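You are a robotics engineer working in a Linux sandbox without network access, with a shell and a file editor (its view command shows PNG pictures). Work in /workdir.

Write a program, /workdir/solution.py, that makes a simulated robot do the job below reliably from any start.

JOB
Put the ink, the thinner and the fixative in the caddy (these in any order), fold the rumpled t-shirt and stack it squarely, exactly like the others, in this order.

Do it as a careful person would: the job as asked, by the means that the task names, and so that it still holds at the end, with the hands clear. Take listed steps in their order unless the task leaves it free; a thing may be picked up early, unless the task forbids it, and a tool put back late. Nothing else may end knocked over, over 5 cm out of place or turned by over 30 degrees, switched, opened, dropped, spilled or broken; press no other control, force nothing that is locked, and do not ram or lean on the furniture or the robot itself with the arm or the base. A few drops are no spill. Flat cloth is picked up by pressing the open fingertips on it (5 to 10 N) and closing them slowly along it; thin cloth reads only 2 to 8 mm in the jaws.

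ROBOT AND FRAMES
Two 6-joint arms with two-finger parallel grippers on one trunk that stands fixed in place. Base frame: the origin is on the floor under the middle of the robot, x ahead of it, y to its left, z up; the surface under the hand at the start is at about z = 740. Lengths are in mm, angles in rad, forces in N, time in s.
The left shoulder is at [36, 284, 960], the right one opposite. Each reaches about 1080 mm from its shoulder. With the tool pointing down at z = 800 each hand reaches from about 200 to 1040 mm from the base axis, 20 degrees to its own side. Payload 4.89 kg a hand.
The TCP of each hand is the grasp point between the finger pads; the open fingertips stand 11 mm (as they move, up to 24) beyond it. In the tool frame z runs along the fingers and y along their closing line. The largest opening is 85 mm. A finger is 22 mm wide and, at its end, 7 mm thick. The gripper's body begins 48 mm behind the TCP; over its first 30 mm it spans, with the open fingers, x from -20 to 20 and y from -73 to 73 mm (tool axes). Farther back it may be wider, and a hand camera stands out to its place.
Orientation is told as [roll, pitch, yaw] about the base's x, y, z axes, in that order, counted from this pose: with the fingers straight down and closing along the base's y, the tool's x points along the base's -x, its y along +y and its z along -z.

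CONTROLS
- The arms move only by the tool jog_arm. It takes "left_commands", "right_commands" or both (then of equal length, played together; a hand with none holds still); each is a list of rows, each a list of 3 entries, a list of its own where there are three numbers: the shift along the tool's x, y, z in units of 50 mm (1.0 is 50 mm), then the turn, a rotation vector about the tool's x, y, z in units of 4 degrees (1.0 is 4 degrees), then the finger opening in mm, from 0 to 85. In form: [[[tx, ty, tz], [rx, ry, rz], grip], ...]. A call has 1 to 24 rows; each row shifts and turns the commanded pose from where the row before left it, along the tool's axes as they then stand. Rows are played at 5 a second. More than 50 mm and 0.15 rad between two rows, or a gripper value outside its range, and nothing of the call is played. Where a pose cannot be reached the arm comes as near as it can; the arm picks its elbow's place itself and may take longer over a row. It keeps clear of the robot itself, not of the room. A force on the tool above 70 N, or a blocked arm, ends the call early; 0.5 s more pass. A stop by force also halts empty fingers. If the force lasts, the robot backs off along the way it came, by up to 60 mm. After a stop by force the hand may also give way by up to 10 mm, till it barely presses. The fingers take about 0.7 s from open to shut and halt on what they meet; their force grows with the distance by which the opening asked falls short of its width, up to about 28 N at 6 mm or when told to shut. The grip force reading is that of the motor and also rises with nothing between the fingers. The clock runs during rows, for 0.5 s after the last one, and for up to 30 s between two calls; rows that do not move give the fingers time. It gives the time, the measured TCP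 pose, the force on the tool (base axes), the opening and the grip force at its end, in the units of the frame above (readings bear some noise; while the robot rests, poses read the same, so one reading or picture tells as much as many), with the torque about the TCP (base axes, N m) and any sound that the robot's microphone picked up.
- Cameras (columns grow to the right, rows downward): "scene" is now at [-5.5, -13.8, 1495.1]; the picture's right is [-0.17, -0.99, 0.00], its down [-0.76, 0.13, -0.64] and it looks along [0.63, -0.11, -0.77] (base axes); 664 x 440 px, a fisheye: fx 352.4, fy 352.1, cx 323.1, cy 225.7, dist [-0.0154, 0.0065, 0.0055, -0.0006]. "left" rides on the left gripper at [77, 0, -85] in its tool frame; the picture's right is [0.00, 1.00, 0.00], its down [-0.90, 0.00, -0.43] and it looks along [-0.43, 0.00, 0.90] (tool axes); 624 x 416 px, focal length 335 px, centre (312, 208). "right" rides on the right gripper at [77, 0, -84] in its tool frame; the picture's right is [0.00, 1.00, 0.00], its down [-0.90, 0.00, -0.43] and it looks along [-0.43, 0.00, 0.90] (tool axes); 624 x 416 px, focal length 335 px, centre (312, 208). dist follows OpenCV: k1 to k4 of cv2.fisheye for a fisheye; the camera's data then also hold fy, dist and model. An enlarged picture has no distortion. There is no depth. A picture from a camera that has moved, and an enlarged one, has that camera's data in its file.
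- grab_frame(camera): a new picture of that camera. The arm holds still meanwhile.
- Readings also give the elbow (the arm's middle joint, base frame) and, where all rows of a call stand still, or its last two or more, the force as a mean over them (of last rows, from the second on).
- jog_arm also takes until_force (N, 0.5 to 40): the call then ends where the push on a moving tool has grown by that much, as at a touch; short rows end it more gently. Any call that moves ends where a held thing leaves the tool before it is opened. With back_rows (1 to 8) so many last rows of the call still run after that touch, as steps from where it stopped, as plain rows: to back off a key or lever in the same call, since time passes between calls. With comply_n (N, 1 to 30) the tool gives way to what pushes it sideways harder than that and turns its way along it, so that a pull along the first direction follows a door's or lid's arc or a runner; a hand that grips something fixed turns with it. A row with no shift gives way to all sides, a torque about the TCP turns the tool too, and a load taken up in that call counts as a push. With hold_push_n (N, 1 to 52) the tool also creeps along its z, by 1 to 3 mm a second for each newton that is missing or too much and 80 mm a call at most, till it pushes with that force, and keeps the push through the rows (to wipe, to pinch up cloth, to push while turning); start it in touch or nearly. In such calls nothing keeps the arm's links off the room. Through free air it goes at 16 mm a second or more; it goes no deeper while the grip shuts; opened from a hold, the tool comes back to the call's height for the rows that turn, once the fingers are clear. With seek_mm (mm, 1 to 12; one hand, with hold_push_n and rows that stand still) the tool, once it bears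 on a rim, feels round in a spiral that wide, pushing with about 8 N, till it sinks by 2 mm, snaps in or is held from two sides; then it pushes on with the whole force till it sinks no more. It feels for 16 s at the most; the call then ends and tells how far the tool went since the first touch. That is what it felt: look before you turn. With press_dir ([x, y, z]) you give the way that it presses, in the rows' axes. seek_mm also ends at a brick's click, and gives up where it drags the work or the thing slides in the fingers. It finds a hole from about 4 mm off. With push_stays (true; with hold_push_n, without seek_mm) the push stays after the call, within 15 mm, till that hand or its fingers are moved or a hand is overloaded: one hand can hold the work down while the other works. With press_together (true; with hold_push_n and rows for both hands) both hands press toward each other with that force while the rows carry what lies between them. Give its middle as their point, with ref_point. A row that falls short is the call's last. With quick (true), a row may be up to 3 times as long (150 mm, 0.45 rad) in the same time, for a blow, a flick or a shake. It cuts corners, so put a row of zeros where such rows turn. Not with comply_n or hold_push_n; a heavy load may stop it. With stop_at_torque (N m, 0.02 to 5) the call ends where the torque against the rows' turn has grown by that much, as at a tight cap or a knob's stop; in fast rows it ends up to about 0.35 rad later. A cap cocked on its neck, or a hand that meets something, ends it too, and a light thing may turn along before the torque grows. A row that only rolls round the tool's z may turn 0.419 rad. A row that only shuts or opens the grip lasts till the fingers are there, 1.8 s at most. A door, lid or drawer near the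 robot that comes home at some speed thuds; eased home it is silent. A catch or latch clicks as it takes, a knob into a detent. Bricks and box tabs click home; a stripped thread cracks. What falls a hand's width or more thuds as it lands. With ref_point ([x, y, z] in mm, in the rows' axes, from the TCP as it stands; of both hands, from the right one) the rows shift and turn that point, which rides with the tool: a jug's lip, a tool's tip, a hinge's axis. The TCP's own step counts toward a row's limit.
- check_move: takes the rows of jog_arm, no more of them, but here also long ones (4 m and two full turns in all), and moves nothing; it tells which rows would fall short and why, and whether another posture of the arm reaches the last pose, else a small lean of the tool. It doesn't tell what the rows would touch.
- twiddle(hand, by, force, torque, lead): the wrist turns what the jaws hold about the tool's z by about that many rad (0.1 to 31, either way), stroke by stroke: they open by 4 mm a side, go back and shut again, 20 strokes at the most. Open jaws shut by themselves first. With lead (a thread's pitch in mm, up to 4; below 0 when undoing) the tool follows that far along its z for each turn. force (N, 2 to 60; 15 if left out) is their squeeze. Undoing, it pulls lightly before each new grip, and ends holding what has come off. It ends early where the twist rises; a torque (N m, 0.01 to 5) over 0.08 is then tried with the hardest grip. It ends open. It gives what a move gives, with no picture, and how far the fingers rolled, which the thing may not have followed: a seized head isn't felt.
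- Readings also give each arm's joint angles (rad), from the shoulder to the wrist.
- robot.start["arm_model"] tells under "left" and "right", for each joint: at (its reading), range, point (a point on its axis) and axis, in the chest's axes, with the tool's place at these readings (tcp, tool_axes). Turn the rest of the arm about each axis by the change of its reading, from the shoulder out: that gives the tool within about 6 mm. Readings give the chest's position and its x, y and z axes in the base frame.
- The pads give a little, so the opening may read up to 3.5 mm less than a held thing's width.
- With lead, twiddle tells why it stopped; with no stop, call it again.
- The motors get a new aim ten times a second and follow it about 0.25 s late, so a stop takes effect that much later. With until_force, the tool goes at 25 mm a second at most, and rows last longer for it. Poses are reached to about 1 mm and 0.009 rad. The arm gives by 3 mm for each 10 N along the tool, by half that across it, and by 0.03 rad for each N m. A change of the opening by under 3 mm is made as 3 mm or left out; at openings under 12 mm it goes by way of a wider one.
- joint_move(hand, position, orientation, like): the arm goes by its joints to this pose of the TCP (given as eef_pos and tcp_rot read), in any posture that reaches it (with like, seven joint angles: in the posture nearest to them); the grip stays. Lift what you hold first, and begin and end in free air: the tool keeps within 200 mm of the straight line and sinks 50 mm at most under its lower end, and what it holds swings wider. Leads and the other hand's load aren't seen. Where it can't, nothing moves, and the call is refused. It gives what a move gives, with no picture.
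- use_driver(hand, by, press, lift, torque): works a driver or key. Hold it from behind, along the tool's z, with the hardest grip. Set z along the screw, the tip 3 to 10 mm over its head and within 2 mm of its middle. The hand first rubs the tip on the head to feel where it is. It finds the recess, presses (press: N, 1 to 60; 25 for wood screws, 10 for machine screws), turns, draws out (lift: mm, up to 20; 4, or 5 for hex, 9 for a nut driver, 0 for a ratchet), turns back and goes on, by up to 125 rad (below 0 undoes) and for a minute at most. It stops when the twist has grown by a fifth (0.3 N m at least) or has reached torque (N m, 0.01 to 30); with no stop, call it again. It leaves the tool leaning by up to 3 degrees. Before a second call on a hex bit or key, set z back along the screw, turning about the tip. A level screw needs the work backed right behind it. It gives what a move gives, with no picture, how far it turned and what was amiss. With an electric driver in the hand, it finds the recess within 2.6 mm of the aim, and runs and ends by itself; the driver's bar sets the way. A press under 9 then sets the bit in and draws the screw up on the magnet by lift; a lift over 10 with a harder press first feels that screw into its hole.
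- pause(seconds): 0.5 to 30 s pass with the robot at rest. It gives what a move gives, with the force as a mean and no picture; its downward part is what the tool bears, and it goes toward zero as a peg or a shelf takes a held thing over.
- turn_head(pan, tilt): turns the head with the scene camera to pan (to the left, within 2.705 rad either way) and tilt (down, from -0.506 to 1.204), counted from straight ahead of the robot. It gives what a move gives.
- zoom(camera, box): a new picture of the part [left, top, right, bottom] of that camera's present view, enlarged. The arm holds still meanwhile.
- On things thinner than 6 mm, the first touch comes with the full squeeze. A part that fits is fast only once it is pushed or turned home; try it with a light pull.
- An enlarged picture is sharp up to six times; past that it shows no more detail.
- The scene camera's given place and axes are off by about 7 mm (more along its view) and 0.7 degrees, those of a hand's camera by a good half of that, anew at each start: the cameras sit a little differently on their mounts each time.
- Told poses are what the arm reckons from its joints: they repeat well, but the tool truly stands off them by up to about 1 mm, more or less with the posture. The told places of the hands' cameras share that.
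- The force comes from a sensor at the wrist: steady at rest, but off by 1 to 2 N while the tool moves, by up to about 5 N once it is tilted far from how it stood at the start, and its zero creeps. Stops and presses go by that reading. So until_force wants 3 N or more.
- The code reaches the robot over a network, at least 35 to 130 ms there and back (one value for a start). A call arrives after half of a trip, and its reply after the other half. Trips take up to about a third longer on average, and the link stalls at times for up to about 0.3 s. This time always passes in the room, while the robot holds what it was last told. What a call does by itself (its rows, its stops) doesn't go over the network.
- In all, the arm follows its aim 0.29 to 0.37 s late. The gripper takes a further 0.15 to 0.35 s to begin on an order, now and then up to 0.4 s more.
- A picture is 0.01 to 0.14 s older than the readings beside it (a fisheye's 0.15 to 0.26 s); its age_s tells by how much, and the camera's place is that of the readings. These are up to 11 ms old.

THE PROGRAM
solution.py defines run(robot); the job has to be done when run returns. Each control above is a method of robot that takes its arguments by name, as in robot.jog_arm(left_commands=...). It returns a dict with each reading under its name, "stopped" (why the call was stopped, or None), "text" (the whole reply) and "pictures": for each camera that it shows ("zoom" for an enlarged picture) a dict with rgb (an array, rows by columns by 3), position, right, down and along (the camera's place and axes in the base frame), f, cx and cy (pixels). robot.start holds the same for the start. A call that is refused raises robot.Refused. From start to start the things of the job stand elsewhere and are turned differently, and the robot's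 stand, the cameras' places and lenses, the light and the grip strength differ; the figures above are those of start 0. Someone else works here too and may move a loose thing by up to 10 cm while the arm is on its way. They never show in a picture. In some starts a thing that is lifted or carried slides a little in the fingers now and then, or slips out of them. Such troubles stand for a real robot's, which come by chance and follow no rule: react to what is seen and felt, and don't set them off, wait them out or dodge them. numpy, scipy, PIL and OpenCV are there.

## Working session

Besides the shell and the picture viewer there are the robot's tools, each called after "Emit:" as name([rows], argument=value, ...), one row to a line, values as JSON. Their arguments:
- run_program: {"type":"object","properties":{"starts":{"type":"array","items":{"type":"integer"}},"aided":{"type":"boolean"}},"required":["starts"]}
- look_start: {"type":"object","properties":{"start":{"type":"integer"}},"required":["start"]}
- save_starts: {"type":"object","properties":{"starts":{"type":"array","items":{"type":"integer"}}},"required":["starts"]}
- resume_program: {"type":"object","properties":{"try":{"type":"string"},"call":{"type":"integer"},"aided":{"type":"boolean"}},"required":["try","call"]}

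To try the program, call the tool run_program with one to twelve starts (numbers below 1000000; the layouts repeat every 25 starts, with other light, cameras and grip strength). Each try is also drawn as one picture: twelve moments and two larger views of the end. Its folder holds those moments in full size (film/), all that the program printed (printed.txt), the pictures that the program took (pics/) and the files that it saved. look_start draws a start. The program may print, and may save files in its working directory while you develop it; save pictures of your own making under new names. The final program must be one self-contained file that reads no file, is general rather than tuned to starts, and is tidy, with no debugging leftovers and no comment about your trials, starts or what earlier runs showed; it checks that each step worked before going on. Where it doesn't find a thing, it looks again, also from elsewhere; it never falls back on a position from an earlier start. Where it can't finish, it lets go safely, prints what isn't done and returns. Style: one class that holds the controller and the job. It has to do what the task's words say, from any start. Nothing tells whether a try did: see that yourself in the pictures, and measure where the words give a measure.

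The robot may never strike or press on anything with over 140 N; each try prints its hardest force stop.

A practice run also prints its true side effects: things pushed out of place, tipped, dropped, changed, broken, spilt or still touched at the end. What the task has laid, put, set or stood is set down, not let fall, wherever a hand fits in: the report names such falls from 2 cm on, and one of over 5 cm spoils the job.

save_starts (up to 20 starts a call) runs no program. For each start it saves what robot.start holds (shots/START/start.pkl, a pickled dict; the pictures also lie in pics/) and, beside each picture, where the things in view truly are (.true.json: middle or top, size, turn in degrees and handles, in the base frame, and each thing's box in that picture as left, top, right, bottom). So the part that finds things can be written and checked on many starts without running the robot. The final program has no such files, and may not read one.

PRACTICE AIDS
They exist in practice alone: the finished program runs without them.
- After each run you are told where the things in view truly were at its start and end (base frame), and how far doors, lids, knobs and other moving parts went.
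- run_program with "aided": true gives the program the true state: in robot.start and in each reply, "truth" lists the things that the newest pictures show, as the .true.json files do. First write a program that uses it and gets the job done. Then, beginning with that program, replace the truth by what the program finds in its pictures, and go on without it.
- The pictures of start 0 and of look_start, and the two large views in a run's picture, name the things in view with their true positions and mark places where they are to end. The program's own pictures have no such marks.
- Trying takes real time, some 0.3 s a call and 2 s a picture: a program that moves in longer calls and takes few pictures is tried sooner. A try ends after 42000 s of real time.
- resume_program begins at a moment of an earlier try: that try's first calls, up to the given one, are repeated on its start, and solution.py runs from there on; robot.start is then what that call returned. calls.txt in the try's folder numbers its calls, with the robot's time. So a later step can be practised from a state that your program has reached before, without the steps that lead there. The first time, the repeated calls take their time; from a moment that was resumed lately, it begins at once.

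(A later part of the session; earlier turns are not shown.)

```bash
cd /workdir; cat src/1_motion.py
```

```text
"""Puts three bottles in a caddy, then folds a rumpled t-shirt and stacks it on the pile of folded ones.

Lengths are in mm, angles in degrees.
A pose is [x, y, z, lean x, lean y, yaw, opening]: where the shut fingertips are, which way and how far the fingers
lean off the vertical, and their turn. A track is a list of poses; tracks of the two hands are played in step.
A frame is (origin, axis) on the table; a point in it is (along the axis, to the left of it).
A box is (frame, half sizes, height of its top).
"""
import itertools

import cv2
import numpy as np
from scipy import ndimage, optimize
from scipy.spatial import cKDTree
from scipy.spatial.transform import Rotation

TABLE, TABLE_DEPTH, HOVER = 740.0, 797.0, 870.0
SIDE = {"left": 1, "right": -1}
BASE = {hand: np.array([60.0, 420.0 * side]) for hand, side in SIDE.items()}
REST = {"left": np.array([430.0, 560, 1080, 0, 0, -60, 36]), "right": np.array([430.0, -450, 1080, 0, 0, 60, 36])}
DOWN = np.diag([-1.0, 1.0, -1.0])
UP = np.array([0.0, 0.0, 1.0])
FINGERTIP = 24.0

CELL = 2.0
GRID = np.stack(np.meshgrid(np.arange(100, 1400, CELL), np.arange(-750, 950, CELL), indexing="ij"), -1)
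BOTTLE_HUES = {"ink": (315, 368), "thinner": (36, 66), "fixative": (216, 250)}
CADDY_HUES = (180, 213)
SKY_HUES, SEA_HUES = (320, 385), (208, 250)
PANS = (-0.05, -0.4, 0.35)
NARROW, WIDE = (-150, 0), (-300, -110, 80)
BOTTLE_GRIP = TABLE + 36
TIME_LIMIT = 900.0
STACK_TOLERANCE = 25.0
ROLLS = (35, 18, 0)

# Half of the flat shirt, from the collar to the hem, and the size that it is folded to.
SHIRT = np.array([(0, 55), (30, 100), (60, 145), (112, 230), (185, 195), (230, 156), (445, 156)], float)
FOLDED_LENGTH, FOLDED_HALF_WIDTH = 222.0, 89.0
HEM_INSET, HEM_OPENING, FOLD_INSET, STACK_ROLL = 19, 36, 22, 30
# Parts of a side to fold it by: how far from the collar, how closely to keep to that, and the cloth that the crease takes.
SLEEVE, SEAM, CORNER, STRAY_CORNER = (125, 0.35, 17), (355, 2.0, 14), (500, 1.0, 16), (500, 0.3, 0)


def way(angle):
    return np.stack([np.cos(np.radians(angle)), np.sin(np.radians(angle))], -1)


def bearing(vector):
    return np.degrees(np.arctan2(vector[..., 1], vector[..., 0]))


def length(vector):
    return np.linalg.norm(vector, axis=-1)


def unit(vector):
    return vector / max(length(vector), 1e-9)


def left_of(vector):
    return np.stack([-vector[..., 1], vector[..., 0]], -1)


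def wrap(angle, period=360):
    return (angle + period / 2) % period - period / 2


def place(frame, along, across=0.0):
    return frame[0] + along * frame[1] + across * left_of(frame[1])


def shifted(frame, along, across, turn):
    return place(frame, along, across), way(bearing(frame[1]) + turn)


def local(frame, points):
    return (points - frame[0]) @ frame[1], (points - frame[0]) @ left_of(frame[1])


class Job:
    """The two-arm controller and the job. A step that fails raises RuntimeError and is taken up again by its caller."""

    def __init__(self, robot):
        self.robot = robot
        self.state = robot.start
        self.setbacks = (RuntimeError, ValueError, robot.Refused)
        self.opening = {hand: 85.0 for hand in SIDE}
        self.boxes = {}
        self.table = self.pile = None
        self.cloth = self.outline = self.cloth_tree = self.cloth_centre = None
        self.face_up = False

    # ---------------------------------------------------------------- the arms

    @staticmethod
    def pose(point, z, yaw, opening, lean=(0.0, 0.0)):
        return np.array([point[0], point[1], z, lean[0], lean[1], yaw, opening], float)

    @staticmethod
    def altered(pose, z=None, opening=None):
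        return np.array([*pose[:2], pose[2] if z is None else z, *pose[3:6], pose[6] if opening is None else opening])

    @staticmethod
    def axes(pose):
        """The tool's axes, as columns."""
        lean = cv2.Rodrigues(np.radians([pose[4], -pose[3], 0.0]))[0]
        return lean @ cv2.Rodrigues(np.radians([0.0, 0.0, pose[5]]))[0] @ DOWN

    def backed(self, pose):
        """The pose drawn back along its fingers, to above all things on the table."""
        fingers = self.axes(pose)[:, 2]
        return pose + np.append(fingers * max(HOVER - pose[2], 0) / fingers[2], np.zeros(4))

    def where(self, hand):
        """The measured pose, with its yaw counted the way the wrist is wound."""
        axes = Rotation.from_euler("xyz", self.state[hand + "_tcp_rot"]).as_matrix() @ DOWN
        tip = np.array(self.state[hand + "_eef_pos"]) + FINGERTIP * axes[:, 2]
        lean = unit(axes[:2, 2]) * np.degrees(np.arccos(min(-axes[2, 2], 1.0)))
        turn = self.axes(self.pose(tip, 0, 0, 0, lean)).T @ axes
        joints = np.degrees(self.state[hand + "_joint angles"])
        wound = SIDE[hand] * (joints[6] - joints[0])
        return self.pose(tip, tip[2], wound + wrap(-bearing(turn[:2, 0]) - wound), self.opening[hand], lean)

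    def posture(self, hand, pose):
        """The tool's axes, the arm's forward direction, shoulder to forearm's end, and the wrist's roll."""
        axes = self.axes(pose)
        wrist = pose[:3] - (242 + FINGERTIP) * axes[:, 2] - [*BASE[hand], 960]
        heading = bearing(wrist) + SIDE[hand] * np.degrees(np.arcsin(134 / max(length(wrist[:2]), 140)))
        ahead = np.append(way(heading), 0)
        (x, y, z), (ax, ay, _) = axes[:, 2], ahead
        link = unit(np.array([-z * ax, -z * ay, x * ax + y * ay]))
        forearm_end = wrist - 100 * link
        roll = bearing(-(link @ axes))
        roll += 360 * np.round((pose[5] - heading - roll) / 360)
        return axes, ahead, np.array([forearm_end @ ahead, forearm_end[2]]), roll

    def strain(self, hand, pose):
        """How far a pose is beyond the arm's reach or, below zero, too near its shoulder."""
        forward, up = self.posture(hand, pose)[2]
        span = np.hypot(max(forward, 0), up)
        return span - np.clip(span, 160, 803)

    def fit(self, hand, pose):
        """The pose with the extra lean that the arm needs to reach it, and a yaw that the wrist can give."""
        sign = np.sign(self.strain(hand, pose))
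        if sign:
            lean = self.pose((0, 0), 0, 0, 0, sign * way(bearing(pose[:2] - BASE[hand]) + 8 * SIDE[hand]))
            low, high = 0.0, 66.0
            for _ in range(8):
                middle = (low + high) / 2
                strain = sign * self.strain(hand, pose + middle * lean)
                more = strain > 0 and (sign < 0 or self.strain(hand, pose + (middle + 1) * lean) < strain)
                low, high = (middle, high) if more else (low, middle)
            pose = pose + high * lean
        roll = self.posture(hand, pose)[3]
        return pose - self.pose((0, 0), 0, roll - np.clip(roll, -168, 168), 0)

    def body(self, hand, pose):
        """Balls (x, y, z, radius) that cover the arm; the first thirty are the upper arm, the last ten the fingers."""
        axes, ahead, reach, _ = self.posture(hand, pose)
        x, y, z = axes.T
        span = np.clip(length(reach), 40, 816)
        raised = bearing(reach) + np.degrees(np.arccos((425 ** 2 + span ** 2 - 392 ** 2) / (850 * span)))
        shoulder = np.append(BASE[hand], 960)
        elbow, forearm_end = (shoulder + a * ahead + b * UP for a, b in (425 * way(raised), reach))
        inward = -SIDE[hand] * np.append(left_of(ahead), 0)
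        tcp = pose[:3] - FINGERTIP * z
        wrist = tcp - 242 * z
        links = [(shoulder + 136 * inward, shoulder + 136 * inward + 0.1 * (elbow - shoulder), 86),
                 (shoulder + 138 * inward, elbow + 138 * inward, 62),
                 (elbow + 80 * inward, elbow + 155 * inward - 0.1 * (elbow - shoulder), 96),
                 (elbow, forearm_end, 62), (forearm_end, forearm_end + 144 * inward, 50),
                 (forearm_end + 134 * inward, wrist, 48),
                 (wrist - 20 * z, tcp - 100 * z, 45), (tcp - 65 * z + 40 * y, tcp - 65 * z - 40 * y, 24),
                 (tcp - 95 * z + 60 * x, tcp - 95 * z + 85 * x, 25), (tcp - 110 * z - 30 * x, tcp - 110 * z - 50 * x, 22),
                 (tcp - 50 * z, tcp + 14 * z, 16)]
        ends = np.array([[[*a, radius], [*b, radius]] for a, b, radius in links])
        share = np.linspace(0, 1, 10)[:, None]
        return (ends[:, :1] * (1 - share) + ends[:, 1:] * share).reshape(-1, 4)

    @staticmethod
    def gap(first, second):
        return (length(first[:, None, :3] - second[:, :3]) - first[:, None, 3] - second[:, 3]).min()

    @staticmethod
    def off_box(box, points):
        """Level distance from a box; below zero inside it."""
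        along, across = np.abs(local(box[0], points)) - np.reshape(box[1], (2,) + (1,) * (np.ndim(points) - 1))
        return np.hypot(np.maximum(along, 0), np.maximum(across, 0)) + np.minimum(np.maximum(along, across), 0)

    def wall_room(self, body):
        """How far an arm keeps off the wall behind the table."""
        return TABLE_DEPTH - (local(self.table, body[:, :2])[0] + body[:, 3]).max() if self.table else np.inf

    def headroom(self, body):
        """How far an arm, its fingers aside, keeps off the wall, the table and the things on it."""
        balls = body[:-10]
        room = balls[:, 2] - TABLE
        for box in self.boxes.values():
            room = np.minimum(room, np.hypot(np.maximum(self.off_box(box, balls[:, :2]), 0),
                                             np.maximum(balls[:, 2] - box[2], 0)))
        return min((room - balls[:, 3]).min(), self.wall_room(body))

    def clearance(self, poses):
        """How far the arms keep off each other and off the wall."""
        bodies = [self.body(hand, poses[hand]) for hand in SIDE]
        return min(self.gap(*bodies), *map(self.wall_room, bodies))

    def row(self, start, goal):
        before, after = self.axes(start), self.axes(goal)
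        shift = goal[:3] - start[:3] - FINGERTIP * (after - before)[:, 2]
        return shift @ before, cv2.Rodrigues(before.T @ after)[0].ravel()

    def leg(self, hand, start, goal, count):
        """Poses that the arm can reach, in even steps from where it is to a goal."""
        poses = np.array([self.fit(hand, pose) for pose in np.linspace(start, goal, count + 1)])
        return poses + np.linspace(start - poses[0], np.zeros(7), count + 1)

    def move(self, tracks, step=45.0, **options):
        """Leads the hands through their tracks; tells whether they got there."""
        now = {hand: self.where(hand) for hand in SIDE}
        rows, aims = {hand: [] for hand in tracks}, []
        least_gap = min(self.clearance(now) - 5, 0)
        for goals in zip(*tracks.values()):
            goals = {hand: self.fit(hand, goal) for hand, goal in zip(tracks, goals)}
            count, excess = 0, np.inf
            while excess > 1:
                count = max(count + 1, int(np.ceil(count * min(excess, 60))))
                if count > 150:
                    raise RuntimeError("no smooth way for the arm")
                legs = {hand: self.leg(hand, now[hand], goal, count) for hand, goal in goals.items()}
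                steps = {hand: [self.row(a, b) for a, b in zip(leg, leg[1:])] for hand, leg in legs.items()}
                excess = max(max(length(shift) / step, length(turn) / 0.14)
                             for leg in steps.values() for shift, turn in leg)
            for index in range(count, 0, -2):
                if self.clearance({**now, **{hand: leg[index] for hand, leg in legs.items()}}) < least_gap:
                    raise RuntimeError("an arm would meet the other or the wall")
            aims += list(zip(*legs.values()))[1:]
            for hand, goal in goals.items():
                rows[hand] += [[(shift / 50).tolist(), (np.degrees(turn) / 4).tolist(), float(goal[6])]
                               for shift, turn in steps[hand]]
                now[hand] = legs[hand][-1]
        for first in range(0, len(aims), 24):
            self.play({hand: rows[hand][first:first + 24] for hand in rows}, **options)
            misses = [length(self.where(hand)[:3] - aim[:3]) for hand, aim in zip(rows, aims[:first + 24][-1])]
            if self.state["stopped"] or max(misses) > 20:
                return False
        return True

    def play(self, rows, **options):
        self.state = self.robot.jog_arm(**{hand + "_commands": rows[hand] for hand in rows}, **options)
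        self.opening.update({hand: rows[hand][-1][2] for hand in rows})

    def fingers(self, hands, opening, rows=1, **options):
        self.play({hand: [[[0, 0, 0], [0, 0, 0], float(opening)]] * rows for hand in hands}, **options)

    def width(self, hand):
        return self.state[hand + "_gripper_width"]

    def travel(self, goals):
        """Takes hands through the air to their goals, and the others to rest, by a route that keeps the arms apart."""
        now = {hand: self.where(hand) for hand in SIDE}
        low = {hand: [self.backed(pose)] for hand, pose in now.items() if pose[2] < HOVER - 15}
        if low:
            self.move(low)
            now = {hand: self.where(hand) for hand in SIDE}
        rest = {hand: self.altered(REST[hand], opening=self.opening[hand]) for hand in SIDE}
        goals = {hand: self.fit(hand, goal) for hand, goal in goals.items()}
        end = {**rest, **goals}

        def least_gap(route):
            return min(self.clearance({hand: self.fit(hand, a[hand] + share * (b[hand] - a[hand])) for hand in SIDE})
                       for a, b in zip([now] + route, route) for share in np.linspace(0.1, 1, 8))

        routes = [[end]] + [[{**now, hand: end[hand]}, end] for hand in SIDE]
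        routes += [[{**now, first: rest[first]}, {**end, first: rest[first]}, end] for first in SIDE] + [[rest, end]]
        enough = min(40, self.clearance(end) - 5, self.clearance(now) - 5)
        route = next((route for route in routes if least_gap(route) >= enough), None) or max(routes, key=least_gap)
        if not self.move({hand: [stage[hand] for stage in route] for hand in SIDE}):
            raise RuntimeError("an arm was stopped on its way")

    def choose(self, options, twists=(0,)):
        """Of several sets of tracks, each with the cameras on either side, the best one, and the room that it leaves."""
        best, best_score, best_room = None, -np.inf, None
        for tracks in options:
            choices = []
            for hand, track in tracks.items():
                unturned = self.posture(hand, self.fit(hand, self.pose(track[0], track[0][2], 0, 0, track[0][3:5])))[3]
                roll = wrap(track[0][5] + unturned, 180)
                turns = np.array([roll, roll - np.copysign(180, roll)]) - unturned - track[0][5]
                choices.append([self.rated(hand, track, turn, twist) for turn in turns for twist in twists])
            for chosen in itertools.product(*choices):
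                room = min(choice["room"] for choice in chosen)
                cost = sum(choice["cost"] for choice in chosen)
                if len(chosen) == 2 and min(room, 30) - cost > best_score:
                    room = min(room, *map(self.gap, chosen[0]["bodies"], chosen[1]["bodies"]))
                score = min(room, 30) + 5 * min(room - 8, 0) - cost
                if score > best_score:
                    best, best_score, best_room = dict(zip(tracks, (choice["track"] for choice in chosen))), score, room
            if best_score > 22:
                break
        return best, best_room

    def best_tracks(self, options, twists=(0,)):
        tracks, room = self.choose(options, twists)
        if room < 3:
            raise RuntimeError("no room for the hands")
        return tracks

    def rated(self, hand, track, turn, twist):
        """A track twisted so that both fingertips meet the table at its start, with its room and its drawbacks."""
        turned = np.array(track)
        for twist in twist + np.array(sorted(range(-90, 91, 5), key=abs)):
            turned[:, 5] = np.array(track)[:, 5] + turn + twist
            slope = abs(self.axes(self.fit(hand, turned[0]))[2, 1])
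            if slope < 0.09:
                break
        fitted = np.array([self.fit(hand, pose) for pose in turned])
        bodies = [self.body(hand, pose) for pose in (self.backed(fitted[0]), *fitted, self.backed(fitted[-1]))]
        unwound, lean = np.abs(fitted[:, 5] - turned[:, 5]), length(fitted[0, 3:5])
        cost = unwound[0] + 0.3 * unwound.max() + 0.01 * abs(turned[0, 5] - REST[hand][5]) + 0.15 * (abs(twist) + lean)
        room = min(*map(self.headroom, bodies), 5 * (62 - length(fitted[:, 3:5]).max()), 400 * (0.25 - slope),
                   60 - 15 * max(self.strain(hand, pose) for pose in fitted))
        return {"track": list(turned), "bodies": bodies, "room": room, "cost": cost}

    def lean_needed(self, hand, points, z):
        """The lean with which a hand reaches these points at a height; large where it can't."""
        ranges = np.arange(600, 1101, 25.0)
        leans = [length(self.fit("left", self.pose(BASE["left"] + [r, 0], z, 0, 0))[3:5]) for r in ranges]
        distance = length(points - BASE[hand])
        return np.interp(distance, ranges, leans) + np.maximum(distance - 1050, 0) + np.maximum(280 - distance, 0)
```

```bash
cd /workdir; sed -n 1,360p src/4_shirt.py
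```

```text
    # ---------------------------------------------------------------- handling cloth

    def tracks(self, waypoints, splay, yaws=None):
        """Tracks through waypoints {hand: (x, y, z) and perhaps a lean}.

        Two hands turn with the line between them, and lean apart by the splay.
        """
        pair = len(waypoints[0]) == 2
        angles = np.unwrap([bearing(at["left"] - at["right"]) if pair else 0 for at in waypoints], period=360)
        yaws = yaws or dict.fromkeys(SIDE, angles[0])
        return {hand: [self.pose(at[hand], at[hand][2], yaws[hand] + angle - angles[0], 0,
                                 np.append(at[hand], [0, 0])[3:5] - pair * SIDE[hand] * splay * way(angle))
                       for at, angle in zip(waypoints, angles)] for hand in waypoints[0]}

    @staticmethod
    def abreast(centre, z, angle, span):
        """A waypoint with the hands a span apart; the left one is at this bearing from the right one."""
        return {hand: np.append(centre + side * span / 2 * way(angle), z) for hand, side in SIDE.items()}

    def swing(self, start, goal, span):
        """Waypoints from one (x, y, z, bearing) of the two hands to another, the span staying the same."""
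        stages = np.linspace(start, goal, int(abs(goal[3] - start[3]) / 20) + 2)[1:]
        return [self.abreast(stage[:2], stage[2], stage[3], span) for stage in stages]

    @staticmethod
    def arcs(starts, goals, end_height, roll=0.0, least_height=32):
        """Waypoints that turn a flap over, the fingers rolling with it by some degrees."""
        def on_arc(start, goal, angle):
            share = (1 - np.cos(angle)) / 2
            height = (end_height + roll / 5) * angle / np.pi + max(0.3 * length(goal - start), least_height) * np.sin(angle)
            return np.array([*start + share * (goal - start), TABLE + height, *share * roll * unit(start - goal)])

        return [{hand: on_arc(starts[hand], goals[hand], angle) for hand in starts}
                for angle in np.linspace(0, np.pi, 7)]

    def options(self, plans, splays=(0,), yaw=None):
        yaws = None if yaw is None else dict.fromkeys(SIDE, yaw)
        return [self.tracks(plan, splay, yaws) for splay in splays for plan in plans]

    def grasp(self, options, twists=(0, -40, 40, 90), opening=36, press=False, least_width=0.6):
        """Pinches the cloth at the start of the tracks that suit the hands best; gives the tracks from there."""
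        tracks = self.best_tracks(options, twists)
        empty = {hand: self.fit(hand, track[0]) for hand, track in tracks.items()}
        self.travel({hand: self.altered(self.backed(pose), opening=opening) for hand, pose in empty.items()})
        for attempt in range(3):
            self.pinch(empty, opening, press or attempt > 0)
            empty = {hand: pose + self.pose(7 * unit(self.cloth_centre - pose[:2]), 0, 0, 0)
                     for hand, pose in empty.items() if self.width(hand) <= max(least_width - attempt, 0.6)}
            if not empty:
                return {hand: track[1:] for hand, track in tracks.items()}
        raise RuntimeError("the pinch doesn't take")

    def pinch(self, poses, opening, press):
        """Sets the open fingertips on the cloth, shuts them along it and lifts a little."""
        def over(pose, height, gap):
            slopes = np.abs(self.axes(pose)[2, :2])
            return self.altered(pose, z=pose[2] + height + slopes @ [11, opening / 2], opening=gap)

        if any(self.opening[hand] != opening for hand in poses):
            self.fingers(poses, opening)
        if not self.move({hand: [over(pose, 30, opening), over(pose, 10 if press else 0, opening)]
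                          for hand, pose in poses.items()}):
            raise RuntimeError("the fingers met something on their way down")
        if press:
            self.fingers(poses, opening, rows=6, hold_push_n=7)
            self.fingers(poses, 0, hold_push_n=7)
        else:
            self.fingers(poses, 0)
        self.move({hand: [self.altered(self.where(hand), z=self.where(hand)[2] + 12)] for hand in poses})

    def holds(self, hand):
        return self.opening[hand] == 0 and self.width(hand) > 0.6

    def carry(self, tracks, step=45.0, needs_all=True):
        """Follows the tracks with the cloth; a stop is passed over as long as the hands that are needed still hold."""
        for _ in range(4):
            hand = next(iter(tracks))
            path = np.array([self.where(hand)] + list(tracks[hand]))[:, :3]
            arrived = self.move(tracks, step)
            if needs_all and not all(map(self.holds, tracks)):
                raise RuntimeError("the cloth slipped out")
            if arrived:
                return
            here = self.where(hand)[:3]
            leg = np.argmin(length(path[:-1] - here) + length(path[1:] - here) - length(np.diff(path, axis=0)))
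            tracks = {hand: track[leg:] for hand, track in tracks.items()}
        raise RuntimeError("an arm is blocked")

    def carry_on(self, waypoints):
        """Carries the cloth from where the hands are through further waypoints."""
        def room(tracks):
            bodies = [[self.body(hand, self.fit(hand, pose)) for pose in track[1:]] for hand, track in tracks.items()]
            return min(20, *map(self.headroom, sum(bodies, [])), *(map(self.gap, *bodies) if len(bodies) == 2 else ()))

        now = {hand: self.where(hand) for hand in waypoints[0]}
        waypoints = [{hand: pose[:3] for hand, pose in now.items()}] + waypoints
        yaws = {hand: pose[5] for hand, pose in now.items()}
        tracks = max((self.tracks(waypoints, splay, yaws) for splay in (0, 12, 24, -12)), key=room)
        self.carry({hand: track[1:] for hand, track in tracks.items()})

    def let_go(self, hands, opening=32):
        """Opens the fingers and draws them back."""
        self.fingers(hands, opening)
        self.move({hand: [self.backed(self.where(hand))] for hand in hands})

    def room_at(self, points):
        """How far points on the table are from its edges and from the things on it."""
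        depth, sideways = local(self.table, points)
        return np.min([depth, TABLE_DEPTH - 30 - depth, sideways - 20,
                       self.off_box(self.boxes["pile"], points), self.off_box(self.boxes["caddy"], points) - 15], axis=0)

    def work_place(self, outline, stages, angles):
        """The frame on the free table that takes a shape and suits the hands best for the work on it.

        The outline lists (along, half width) in rising order. A stage is the splays that it allows and the plans by
        which it can be done, with their waypoints given in the frame.
        """
        origins, axes = GRID[50:500:7, 200:800:7].reshape(-1, 2), way(np.array(angles, float))
        frames = origins[None], axes[:, None]
        stations, halves = np.transpose(outline)
        room_map, room = self.room_at(GRID), np.inf
        for along in np.union1d(stations, np.arange(stations[0], stations[-1], 50)):
            for across in np.interp(along, stations, halves) * np.linspace(-1, 1, 7):
                cells = np.int32((place(frames, along, across) - GRID[0, 0]) / CELL)
                room = np.minimum(room, room_map[tuple(np.clip(cells, 0, np.array(room_map.shape) - 1).T)].T)

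        def lean(plan):
            return np.max([self.lean_needed(hand, place(frames, along, across), z) * (1 if z < HOVER else 0.5)
                           for at in plan for hand, (along, across, z) in at.items()], axis=0)

        def hands_room(frame, splays, plans):
            plans = [[{hand: np.append(place(frame, *point[:2]), point[2]) for hand, point in at.items()}
                      for at in plan] for plan in plans]
            return self.choose(self.options(plans, splays, bearing(frame[1]) if len(plans[0][0]) == 1 else None))[1]

        leans = np.array([np.min([lean(plan) for plan in plans], axis=0) for _, plans in stages])
        cost = leans.max(0) + leans.mean(0) + np.interp(room, (-60, -10, 12, 60), (3000, 50, 7, 0))
        cost += 0.03 * np.abs(np.array(angles) - np.mean(angles))[:, None]
        cramp, tried = np.zeros_like(cost), {}
        while len(tried) < 120:
            angle, origin = np.unravel_index((cost + cramp).argmin(), cost.shape)
            if (angle, origin) in tried:
                break
            lack = 28 - min(28, *(hands_room((origins[origin], axes[angle]), *stage) for stage in stages))
            distance = length(origins - origins[origin]) + 250 * length(axes - axes[angle])[:, None]
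            cramp = np.maximum(cramp, 1.5 * (lack - 0.6 * distance))
            tried[angle, origin] = cost[angle, origin] + 1.5 * lack
        angle, origin = min(tried, key=tried.get)
        return origins[origin], axes[angle]

    @staticmethod
    def level(*places):
        """A plan with the hands side by side in a frame, from places (along, half span, height)."""
        return [{hand: (along, side * half, TABLE + height) for hand, side in SIDE.items()}
                for along, half, height in places]

    def fold_place(self):
        """Where the shirt is to lie flat, from its collar toward its hem."""
        stages = [((0, 24), [self.level((-66, 145, 540), (416, 145, 7))]),
                  ((22, 30), [self.level((424, 62, 0), (56, 62, 27))])]
        for side, (along, start, goal) in itertools.product((1, -1), ((120, 208, -10), (430, 140, 43))):
            flap = (along, side * start, TABLE), (along, side * goal, TABLE + 20)
            stages.append(((0,), [[{hand: point} for point in flap] for hand in SIDE]))
        return self.work_place([(-25, 55), *SHIRT], stages, range(-90, 31, 5))

    def sleeves_place(self):
        """Where the shirt is laid by its sleeves: the frame between the hands as they let go."""
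        stages = [((0,), [self.level((-367, 235, 490), (0, 235, 7))]), ((0, 24), [self.level((-290, 145, 0))])]
        return self.work_place([(-340, 170), (-130, 170), (-80, 235), (20, 235)], stages, range(-70, 21, 10))

    @staticmethod
    def lay_profile(hang):
        """How far short of their goal and how high the hands are as they lay cloth that hangs this far."""
        return (hang + 42, TABLE + hang + 37), (hang + 30, TABLE + hang + 7), (45, TABLE + 22), (0, TABLE + 7)

    def spread(self, points, by_hem, fold_place):
        """Lifts the shirt by two points, pulls it taut and lays it down, dragging it flat.

        Held by the hem it is laid in the fold place, else where there is most room.
        Gives the frame of the lay (between the hands, the way they went) and where the hands let go.
        """
        centre, span = (points["left"] + points["right"]) / 2, length(points["left"] - points["right"])
        angle = 90 + wrap(bearing(points["left"] - points["right"]) - 90)
        lays = {True: ((place(fold_place, 416), fold_place[1]), 440), False: (self.sleeves_place(), 325)}
        frame, hang = lays[by_hem]
        top, turned = TABLE + (540 if by_hem else 490), np.clip(angle, 55, 120)
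        spots = centre + np.concatenate([radius * way(np.arange(0, 360, 15.0)) for radius in (90, 190)])
        cost = 0.2 * length(spots - place(frame, -hang))
        cost += np.maximum(130 - np.minimum(self.room_at(spots), self.room_at((centre + spots) / 2)), 0)
        for hand, side in SIDE.items():
            cost += self.lean_needed(hand, spots + side * span / 2 * way(turned), top)
            cost += np.maximum(local(self.table, spots + side * 270 * way(turned))[0] - TABLE_DEPTH + 130, 0)
        stage = [*spots[cost.argmin()], top, turned]

        def lifting(share):
            low = [*centre + share * (stage[:2] - centre), TABLE + 110, angle + share * (turned - angle)]
            return ([self.abreast(centre, TABLE, angle, span), self.abreast(np.array(low[:2]), *low[2:], span)]
                    + self.swing(low, stage, span))

        def laying(frame, hang, span):
            turned = bearing(frame[1]) + 90
            profile = self.lay_profile(hang)
            return (self.swing(stage, [*place(frame, -profile[0][0]), stage[2], turned], span)
                    + [self.abreast(place(frame, -short), z, turned, span) for short, z in profile])

        lay, twists = laying(frame, hang, 290 if by_hem else 410), (0, -40, 40)
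        options = self.options([lifting(0) + lay], (0, 12, 24))
        if self.choose(options, twists)[1] < 8:
            options = self.options([lifting(share) + lay for share in (0, 0.5, 0.9)], (0, 12, 24, -14))
        self.carry({hand: track[:-len(lay)] for hand, track in self.grasp(options, twists).items()})
        span = self.pull_taut(stage)
        frame, hang = lays[by_hem and span < 345]
        self.carry_on([self.abreast(np.array(stage[:2]), stage[2], stage[3], span)] + laying(frame, hang, span))
        ends = [self.where(hand)[:2] for hand in SIDE]
        self.let_go(SIDE)
        return frame, ends

    def pull_taut(self, stage):
        """Draws the hands apart till the cloth pulls; gives the span at which it is just slack."""
        goal = self.abreast(np.array(stage[:2]), stage[2], stage[3], 540)
        self.move({hand: [np.append(goal[hand], self.where(hand)[3:])] for hand in SIDE}, until_force=3)
        if not all(map(self.holds, SIDE)):
            raise RuntimeError("the cloth slipped out")
        return length(self.where("left")[:2] - self.where("right")[:2]) - 22

    def trail(self, hand):
        """Lays the shirt, which hangs from one hand, out on the free table, with an end toward each hand."""
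        other = next(iter(SIDE.keys() - {hand}))
        path = [(-400, 0, TABLE + 540), (-30, 0, TABLE + 40), (0, 0, TABLE + 7)]
        ends = [[dict(zip(SIDE, pair))] for pair in itertools.permutations([(0, 0, TABLE), (-420, 0, TABLE)])]
        stages = [((0,), [[{hand: point} for point in path]]), ((0,), ends)]
        frame = self.work_place([(-470, 110), (-260, 150), (30, 70)], stages, SIDE[hand] * np.arange(45, 136, 15))
        self.move({other: [self.altered(self.where(other), z=max(self.where(other)[2], HOVER), opening=36)]})
        now = self.where(hand)
        self.travel({hand: self.altered(now, z=max(now[2], HOVER))})
        self.carry_on([{hand: np.append(now[:2], TABLE + 540)}]
                      + [{hand: np.append(place(frame, along), z)} for along, _, z in path])
        self.let_go([hand])

    def move_clear(self, point, z, yaw):
        """Takes the shirt at one point, with the hand that suits it, and trails it out."""
        plans = [[{hand: np.append(point, z)}] for hand in SIDE]
        self.trail(*self.grasp(self.options(plans, yaw=yaw), press=z > TABLE))

    def start_afresh(self):
        """Moves the shirt clear by the corner that is easiest to take; if it isn't on the table, it is on the pile."""
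        if self.cloth_centre is None:
            return self.take_off_pile()
        corners = self.corners()
        lean = np.min([self.lean_needed(hand, corners, TABLE) for hand in SIDE], axis=0)
        ease = np.minimum(self.room_at(corners), 120) - 3 * lean + 0.2 * length(corners - self.cloth_centre)
        outward = unit(corners[ease.argmax()] - self.cloth_centre)
        point = self.grip_point(-length(self.cloth - corners[ease.argmax()]), left_of(outward))
        self.move_clear(point, TABLE, bearing(outward))

    def fetch(self, point, needy):
        """Draws a corner of the shirt toward the hand that is to take it; gives its new place."""
        hand = min(SIDE, key=lambda hand: length(point - BASE[hand]))
        goals = point + 170 * way(np.arange(0, 360, 10.0))
        room = np.minimum(self.room_at(goals), self.room_at((goals + point) / 2))
        cost = length(goals - BASE[needy]) + 4 * np.maximum(70 - room, 0) + self.lean_needed(hand, goals, TABLE)
        goal = goals[cost.argmin()]
        options = self.options([self.arcs({hand: point}, {hand: goal}, 8)], yaw=bearing(point - self.cloth_centre))
        self.carry(self.grasp(options), 35)
        self.let_go([hand])
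        return goal

    # ---------------------------------------------------------------- spreading the shirt

    def look_at_shirt(self, guess=None, offsets=WIDE, height=6):
        """Takes the shirt's outline from above, starting where it is thought to be."""
        for attempt in range(5):
            if guess is None:
                self.find_cloth(self.overview(PANS[attempt % 3]), TABLE)
                if self.cloth_centre is None:
                    continue
                guess = 0.96 * self.cloth_centre
                offsets = NARROW if np.ptp(self.cloth, axis=0).max() < 340 and not attempt else WIDE
            if self.find_cloth(self.survey(guess, 450, offsets), TABLE + height):
                return
            guess, offsets = self.cloth_centre, WIDE
        raise RuntimeError("the t-shirt is not in sight")

    def grip_point(self, scores, closing):
        """The point of the cloth with the best score at which both fingertips come down on cloth."""
        crowded = np.maximum(55 - self.off_box(self.boxes["bottles"], self.cloth), 0)
        points = self.cloth[np.argsort(1.5 * crowded - scores)[:2500]]
        good = np.all([self.on_cloth(place((points, closing), along, across))
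                       for along in (-14, 14) for across in (-7, 7)], axis=0)
        good &= np.min([self.off_box(box, points) for box in self.boxes.values()], axis=0) > 18
        if not good.any():
            raise RuntimeError("no place for a pinch")
        return points[good][:6].mean(0)

    def grip_points(self, corners):
        """Places for a pinch at two corners of the outline, the fingers closing across the line between them."""
        closing = left_of(unit(corners[0] - corners[1]))
        return [self.grip_point(-length(self.cloth - corner), closing) for corner in corners]

    def corners(self):
        hull = cv2.convexHull(np.float32(self.outline))
        return np.float64(cv2.approxPolyDP(hull, 4, True)[:, 0])

    def find_hem(self, last_lay):
        """The corners of a straight edge that is as wide as the body and has square ends, the left one first."""
        best, best_fault = None, 1.0
        for first, second in itertools.permutations(self.corners(), 2):
            half = length(first - second) / 2
            frame = (first + second) / 2, -left_of(unit(first - second))
            along, across = local(frame, self.cloth)
            if not 128 < half < 172 or along.max() > 32:
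                continue
            inside = place(frame, np.arange(-130, -14, 10)[:, None, None], np.linspace(-1, 1, 25)[:, None] * (half - 15))
            spill = ((along > -100) & (np.abs(across) > half + 25)).sum() * CELL ** 2
            fault = (1 - self.on_cloth(inside).mean()) / 0.15 + spill / 2500 + along.max() / 100 + abs(half - 155) / 100
            if last_lay:
                fault += 0.3 * (1 - frame[1] @ last_lay[0][1] * (1 if last_lay[2] else -1))
            if fault < best_fault:
                best, best_fault = [first, second], fault
        return best

    def edges(self, frame, along):
        """Where the cloth's right and left edges are at a station of the frame."""
        stations, across = local(frame, self.cloth)
        band = across[np.abs(stations - along) < 6]
        if not band.size:
            raise RuntimeError("the t-shirt isn't lying as it should")
        return np.array([band.min(), band.max()])

    def centred(self, frame, near, far):
        """The frame through the cloth's middle at two stations, one counted from each end, beginning at its start."""
        for _ in range(2):
            along = local(frame, self.cloth)[0]
            first, last = (place(frame, station, self.edges(frame, station).mean())
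                           for station in (along.min() + near, along.max() - far))
            frame = first, unit(last - first)
        return place(frame, local(frame, self.cloth)[0].min()), frame[1]

    def flat_frame(self, hem):
        """The shirt's frame, from the collar toward the hem, if it lies flat all the way; else None."""
        frame = self.centred(((hem[0] + hem[1]) / 2, -left_of(unit(hem[0] - hem[1]))), 28, 45)
        along, across = local(frame, self.cloth)
        body = [place(frame, a, b) for a in range(35, 400, 12) for b in np.linspace(-1, 1, 21) * min(a + 40, 135)]
        flat = 415 < along.max() < 480 and np.abs(across).max() < 270 and self.on_cloth(np.array(body)).mean() > 0.97
        return frame if flat else None

    def flatten(self):
        """Lifts and lays the shirt until it lies flat on its face in the fold place; gives its frame."""
        guess = last_lay = None
        failures = 0
        fold_place = self.fold_place()
        for _ in range(24):
            self.check_time()
            try:
                if failures > 1:
                    guess, last_lay, failures = None, None, 0
                    self.start_afresh()
                self.look_at_shirt(guess)
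                hem = self.find_hem(last_lay)
                frame = hem and self.flat_frame(hem)
```

```bash
cd /workdir; sed -n 360,700p src/4_shirt.py
```

```text
                frame = hem and self.flat_frame(hem)
                if last_lay and frame and not self.face_up and frame[1] @ fold_place[1] > 0.93 and (
                        length(place(frame, 220) - place(fold_place, 220)) < 80):
                    return frame
                pairs, by_hem = self.next_grips(hem, frame, last_lay)
                guess, last_lay = self.lay_again(pairs[failures], by_hem, fold_place)
                failures = 0
            except self.setbacks as setback:
                failures += 1
                if self.recover(setback):
                    guess, last_lay, failures = None, None, 0
        raise RuntimeError("the t-shirt doesn't come flat")

    def next_grips(self, hem, flat_frame, last_lay):
        """Two pairs of corners for the left and the right hand, the better one first, and whether they are the hem's.

        A shirt that would take crossed hands to end on its face is turned by one of its sides. A hem that was
        just held without bringing it flat is doubled, and is shaken out from the other end.
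        """
        if not hem:
            pair = self.far_corners(last_lay)
        elif not flat_frame and last_lay and last_lay[2] and length(np.mean(hem, axis=0) - last_lay[0][0]) < 80:
            pair = self.trailing_corners(last_lay[0])
        else:
            pair = hem[::-1] if self.face_up else hem
            if self.awkwardness(pair) < self.awkwardness(pair[::-1]) + 100:
                return [pair, pair[::-1]], True
            if flat_frame:
                return sorted(zip(self.trailing_corners(flat_frame), hem), key=self.awkwardness), False
            return [pair[::-1], pair], True
        return sorted((pair, pair[::-1]), key=self.awkwardness), False

    def lay_again(self, corners, by_hem, fold_place):
        """Spreads the shirt by two corners, or first draws one into reach; gives where it then lies, and the lay.

        A lay is its frame, where the hands let go, and whether they held the hem.
        """
        points = dict(zip(SIDE, self.grip_points(corners)))
        needy = max(SIDE, key=lambda hand: length(points[hand] - BASE[hand]))
        if length(points[needy] - BASE[needy]) > (1060 if by_hem else 1010):
            return (self.cloth_centre + self.fetch(points[needy], needy)) / 2, None
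        frame, ends = self.spread(points, by_hem, fold_place)
        by_hem = by_hem and length(ends[0] - ends[1]) <= 345
        return place(frame, -210 if by_hem else -150), (frame, ends, by_hem)

    def awkwardness(self, points):
        """How badly a pair of points suits the left and the right hand."""
        leans = [self.lean_needed(hand, point, TABLE) for hand, point in zip(SIDE, points)]
        return sum(leans) + 0.3 * (points[1][1] - points[0][1])

    def far_corners(self, last_lay):
        """Two corners to lift by: the one that hung lowest and the held one farther from it, or the two farthest apart."""
        corners = self.corners()
        if last_lay is not None:
            frame, ends, _ = last_lay
            lowest = corners[local(frame, corners)[0].argmin()]
            held = corners[length(corners - max(ends, key=lambda end: length(end - lowest))).argmin()]
            if length(held - lowest) > 200:
                return [held, lowest]
        return list(max(itertools.combinations(corners, 2), key=lambda pair: length(pair[0] - pair[1])))

    def trailing_corners(self, frame):
        """The outermost corners toward the back of a frame, the left one first."""
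        corners = self.corners()
        along, across = local(frame, corners)
        return [corners[(side * across - 0.5 * along).argmax()] for side in SIDE.values()]

    # ---------------------------------------------------------------- folding and stacking

    def collar_lane(self, frame):
        """How far the collar's middle, between its two tips, lies to the left of a frame that starts at the collar."""
        along, across = local(frame, self.cloth)
        lanes = np.arange(-90, 91, 2.0)
        rim = np.array([along[np.abs(across - lane) < 2].min(initial=along.min() + 45) for lane in lanes])
        tips = np.minimum(rim[:-10] + rim[10:] - 2 * rim[5:-5], 12)
        return lanes[29:-29][ndimage.gaussian_filter1d(tips[:-48] + tips[48:], 1.5).argmax()]

    def demand(self, errors, limit, complaint):
        """Raises if an error passes the limit, which widens as time runs short."""
        if np.abs(errors).max() > limit * np.interp(self.state["clock"] / TIME_LIMIT, (0.4, 0.8), (1, 1.6)):
            raise RuntimeError(complaint)

    def flap(self, frame, side, crease, part):
        """Where to pinch a part of one side, and where to lay it for the side to fold along a crease."""
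        station, closeness, slack = part
        along, across = local(frame, self.cloth)
        start = self.grip_point(side * across - closeness * np.abs(along - station), left_of(frame[1]))
        along, across = local(frame, start)
        return start, place(frame, along, side * min(2 * crease + slack - side * across, 60))

    def turning(self, frame, flaps, teams, least_height=32):
        """The options for turning flaps over at once, each team of hands taking them in its order."""
        starts, goals = zip(*flaps)
        return self.options([self.arcs(dict(zip(team, starts)), dict(zip(team, goals)), 16, roll, least_height)
                             for roll in ROLLS for team in teams], yaw=bearing(frame[1]))

    def turn_over(self, frame, tracks):
        self.carry(tracks, 30, needs_all=False)
        self.let_go(tracks)
        self.look_at_shirt(place(frame, 220), height=10)

    def turn_singly(self, frame, start, goal, least_height=32):
        self.turn_over(frame, self.grasp(self.turning(frame, [(start, goal)], [[hand] for hand in SIDE], least_height)))

    def fold_side(self, frame, side, crease, other_half):
        """Folds one side in, at once if both hands reach it, else seam first; gives the shirt's frame after that.

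        The crease is to be this far from the middle, and at the hem the other edge is other_half from it.
        """
        def found_again(frame):
            collar = place(frame, local(frame, self.cloth)[0].min(), self.collar_lane(frame))
            return collar, unit(place(frame, 400, self.edges(frame, 400)[int(side < 0)] + side * other_half) - collar)

        frame = found_again(frame)
        sleeve, seam, corner = (self.flap(frame, side, crease, part) for part in (SLEEVE, SEAM, CORNER))
        teams = [team for team in itertools.permutations(SIDE) if self.lean_needed(team[1], corner[0], TABLE) < 9]
        together = self.turning(frame, [sleeve, corner], teams)
        if together and self.choose(together, (0, -20, 20))[1] > 6:
            self.turn_over(frame, self.grasp(together, (0, -20, 20)))
        else:
            self.turn_singly(frame, *seam, least_height=42)
            self.turn_singly(frame, self.flap(frame, side, crease, SLEEVE)[0], sleeve[1])
        for mends_left in (3, 2, 1, 0):
            frame = found_again(frame)
            along, across = local(frame, self.cloth)
            shoulder, hem = ((side * across)[part].max() for part in (along < 260, along > 330))
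            waist = side * self.edges(frame, 300)[int(side > 0)]
            if max(shoulder, hem) <= crease + 36 and hem <= waist + 24:
                return frame
            if mends_left and shoulder > crease + 36:
                self.turn_singly(frame, *self.flap(frame, side, crease, SLEEVE))
            elif mends_left:
                start = self.flap(frame, side, crease, STRAY_CORNER)[0]
                self.turn_singly(frame, start, place(frame, along.max() - 16, side * 40), least_height=50)
        raise RuntimeError("a side doesn't stay folded")

    def fold_sides(self, frame):
        """Folds the flat shirt to a strip; gives the strip's frame."""
        first = -1 if length(place(frame, 220, -150)) < length(place(frame, 220, 150)) else 1
        frame = self.fold_side(frame, first, FOLDED_HALF_WIDTH, np.ptp(self.edges(frame, 400)) / 2)
        excess = first * self.edges(frame, 120)[int(first > 0)] - FOLDED_HALF_WIDTH
        frame = self.fold_side(frame, -first, FOLDED_HALF_WIDTH - np.clip(0.4 * excess, -6, 6), FOLDED_HALF_WIDTH)
        return self.strip_frame(frame)

    def strip_frame(self, frame):
        """The frame of the strip as it was last seen, if it is straight and as wide as the pile."""
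        frame = self.centred(frame, 90, 50)
        widths = np.array([np.ptp(self.edges(frame, station)) for station in (90, 150, 220)])
        self.demand(widths - 2 * FOLDED_HALF_WIDTH - 6, 24, "the strip is not as wide as the pile")
        self.demand(local(frame, self.cloth)[1], FOLDED_HALF_WIDTH + 32, "the sides aren't folded straight")
        lane = self.collar_lane(frame)
        self.demand(lane, 22, "the collar is off the middle")
        return place(frame, 0, lane / 2), frame[1]

    def draw_closer(self, frame):
        """Slides a strip whose hem is hard to reach nearer, under the fingertips of both hands; gives its frame."""
        shifts = np.concatenate([radius * way(np.arange(0, 360, 10.0)) for radius in range(0, 161, 20)])
        leans = np.max([self.lean_needed(hand, place(frame, 424, side * 65) + shifts, TABLE)
                        for hand, side in SIDE.items()], axis=0)
        room = self.room_at(self.outline[::8, None] + shifts).min(0)
        best = (leans + 0.05 * length(shifts) + np.maximum(30 - room, 0)).argmin()
        if leans[0] < 15 or leans[best] > leans[0] - 6:
            return frame
        spots = [place(frame, along, 58 * np.sign(shifts[best] @ left_of(frame[1]))) for along in (75, 330)]
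        plans = [[{hand: np.append(spot + shift, TABLE + 22) for hand, spot in zip(team, spots)}
                  for shift in (0, shifts[best])] for team in itertools.permutations(SIDE)]
        tracks = self.best_tracks(self.options(plans, yaw=bearing(frame[1]) + 90), (0, -40, 40))
        self.travel({hand: self.altered(self.backed(self.fit(hand, track[0])), opening=36) for hand, track in tracks.items()})
        self.move({hand: [self.altered(track[0], opening=36)] for hand, track in tracks.items()})
        self.fingers(SIDE, 36, rows=8, hold_push_n=5)
        self.move({hand: [self.where(hand) + self.pose(shifts[best], 0, 0, 0)] for hand in SIDE}, 15, hold_push_n=5)
        self.look_at_shirt(place(frame, 220) + shifts[best], height=10)
        return self.strip_frame(frame)

    def end_corners(self, frame, inset, margin):
        """Places for the two hands just inside the corners of a strip's far end, as (along, across)."""
        along, across = local(frame, self.cloth)
        lanes = self.edges(frame, along.max() - 40)[::-1] + [-margin, margin]
        return np.array([[along[np.abs(across - lane) < 5].max() - inset, lane] for lane in lanes])

    def fold_hem(self, frame):
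        """Folds the hem up to the collar; gives the packet's frame."""
        frame = self.draw_closer(frame)
        stations, lanes = self.end_corners(frame, HEM_INSET, 20).T
        half_span = min(np.ptp(lanes) / 2, FOLDED_HALF_WIDTH - 20)
        starts, goals = {}, {}
        for (hand, side), station, lane in zip(SIDE.items(), stations, lanes):
            starts[hand] = place(frame, station, lane)
            goals[hand] = place(frame, 2 * FOLDED_LENGTH + 15 + HEM_OPENING / 2 - station, lanes.mean() + side * half_span)
        plans = [self.arcs(starts, goals, 29, roll) for roll in ROLLS]
        options = self.options(plans, (22, 30))
        if self.choose(options)[1] < 8:
            options = self.options(plans, (14,))
        self.carry(self.grasp(options, (0,), HEM_OPENING, press=True), 30)
        self.let_go(SIDE, 50)
        self.look_at_shirt(place(frame, 115), NARROW, height=16)
        along = local(frame, self.cloth)[0]
        axis = unit(place(frame, along.max() - 35, self.edges(frame, along.max() - 35).mean()) - frame[0])
        frame = frame[0] + along.min() * axis, axis
        self.demand(np.ptp(along) - FOLDED_LENGTH - 3, 22, "the packet is not as long as the pile")
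        self.demand(local(frame, self.cloth)[1], FOLDED_HALF_WIDTH + 29, "the hem isn't folded straight")
        return frame

    def stack(self, frame):
        """Lifts the packet by its fold and lays it, face up, on the pile."""
        stations, lanes = self.end_corners(frame, FOLD_INSET, 24).T
        end, aside, span = stations.mean() + FOLD_INSET, lanes.mean(), np.ptp(lanes)
        self.measure_pile()
        before = self.overview()[0]
        pile, top, hang = self.pile[0], TABLE + 40, end - 25
        centre = place(frame, stations.mean(), aside)
        angle, pile_angle = bearing(frame[1]) + 90, bearing(pile[1]) + 90
        last = 20 + FOLD_INSET - end / 2
        raised = [*centre - 0.8 * hang * frame[1], top + hang + 20, angle]
        waypoints = [self.abreast(centre - back * frame[1], TABLE + height, angle, span)
                     for back, height in ((0, 0), (15, 50))]
        waypoints += self.swing([*centre, TABLE, angle], raised, span)
        waypoints += self.swing(raised, [*place(pile, last + hang + 40, aside), top + hang + 50, pile_angle], span)
        lowering = [self.abreast(place(pile, last + short, aside), top + height, pile_angle, span)
                    for short, height in ((hang + 30, hang), (25, 45), (0, 28))]
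        tracks = self.grasp(self.options([waypoints + lowering], (18, 26)), (0,), 50, press=True, least_width=3.5)
        self.carry({hand: track[:-3] for hand, track in tracks.items()})
        self.lay_squarely({hand: track[-4:] for hand, track in tracks.items()}, (place(pile, last, aside), pile[1]), before)
        self.carry({hand: [self.where(hand) + self.pose((0, 0), 0, 0, 0, STACK_ROLL * pile[1])] for hand in SIDE})
        self.let_go(SIDE, 44)

    def lay_squarely(self, tracks, end, before):
        """Lowers the hanging packet onto the pile, then draws it on or lays it anew till its collar is over the one below.

        The tracks lead from where it hangs to the frame at their end; the picture shows the pile without it.
        """
        goal, steps = end, (1, 2, 3)
        for _ in range(3):
            turn = wrap(bearing(goal[1]) - bearing(end[1]))
            self.carry({hand: [self.pose(place(goal, *local(end, pose[:2])), pose[2], pose[5] + turn, 0, pose[3:5])
                               for pose in (track[step] for step in steps)] for hand, track in tracks.items()}, 30)
            beyond, beside = np.clip(self.landing(before), -35, 35)
            if abs(beside) > 13:
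                goal, steps = shifted(goal, -beyond, -0.3 * beside, -0.5 * np.degrees(beside / 175)), (2, 1, 0, 1, 2, 3)
            elif abs(beyond) > 9:
                goal, steps = shifted(goal, -beyond, 0, 0), (3,) if beyond > 0 else (2, 1, 0, 1, 2, 3)
            else:
                return

    def landing(self, before):
        """The held packet's offset on the pile; if the hands hide its print, they lean apart for a second look."""
        offset = self.collar_offset(before, self.picture("scene"))
        if offset is None:
            now = {hand: self.where(hand) for hand in SIDE}
            lean = self.pose((0, 0), 0, 0, 0, 22 * left_of(self.pile[0][1]))
            self.carry({hand: [now[hand] - side * lean] for hand, side in SIDE.items()})
            offset = self.collar_offset(before, self.picture("scene"))
            self.carry({hand: [now[hand]] for hand in SIDE})
        return offset or (0, 0)

    def stack_fault(self):
        """How far the stack's edges, its size, its turn or its print's middle are off those of the pile before."""
        frame, half, _ = self.pile
        now = self.find_pile(self.survey(frame[0], 450, NARROW), TABLE + 58)
        if now is None:
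            return np.inf
        (centre, axis), growth, motif = now[0], now[1] - half, now[2]
        overhang = np.abs(local(frame, centre)) + growth
        return max(*overhang, *2 * growth - 4, 150 * length(axis - frame[1]), abs(local(frame, motif)[1]))

    def take_off_pile(self):
        frame = self.pile[0]
        self.cloth_centre = frame[0]
        self.move_clear(place(frame, 50), TABLE + 52, bearing(frame[1]))

    def fold_and_stack(self):
        self.measure_pile()
        on_pile = False
        for _ in range(4):
            try:
                if on_pile:
                    self.check_time(needed=350)
                    on_pile = False
                    self.take_off_pile()
                self.stack(self.fold_hem(self.fold_sides(self.flatten())))
                on_pile = True
                if self.stack_fault() < STACK_TOLERANCE:
                    return
            except self.setbacks as setback:
                self.recover(setback)
        raise RuntimeError("it doesn't come out square")

    # ---------------------------------------------------------------- the whole job

    def check_time(self, needed=0):
        if self.state["clock"] + needed > TIME_LIMIT:
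            raise TimeoutError("out of time")

    def recover(self, setback):
        """Gets the hands free after a setback, setting down what they hold; tells whether they had lifted it."""
        print(f"Setback at {self.state['clock']:.0f} s: {setback}.")
        shut = [hand for hand in SIDE if self.opening[hand] == 0]
        holding = [hand for hand in shut if self.holds(hand)]
        bottle = [hand for hand in holding if self.width(hand) > 20]
        high = [hand for hand in holding if self.where(hand)[2] > TABLE + 70
                or self.off_box(self.boxes["pile"], self.where(hand)[:2]) < 0]
        moved = any(self.where(hand)[2] > TABLE + 40 for hand in shut)
        try:
            if bottle:
                self.move({bottle[0]: [self.altered(self.where(bottle[0]), z=BOTTLE_GRIP)]}, until_force=4)
            elif high:
                self.trail(high[0])
        except self.setbacks as second:
            print(f"It can't be set down properly: {second}.")
        shut = [hand for hand in shut if self.opening[hand] == 0]
        if shut:
            self.let_go(shut, 44)
        return moved

    def run(self):
        bottles = self.stow_bottles, "the bottles are not all in the caddy"
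        for step, undone in (bottles, (self.fold_and_stack, "the t-shirt is not neatly folded and stacked"), bottles):
            try:
                step()
            except (TimeoutError, *self.setbacks) as reason:
                print(f"Not done: {undone} ({reason}).")
        try:
            self.travel(REST)
        except self.setbacks as reason:
            print(f"The arms are not back at rest ({reason}).")


def run(robot):
    Job(robot).run()
```

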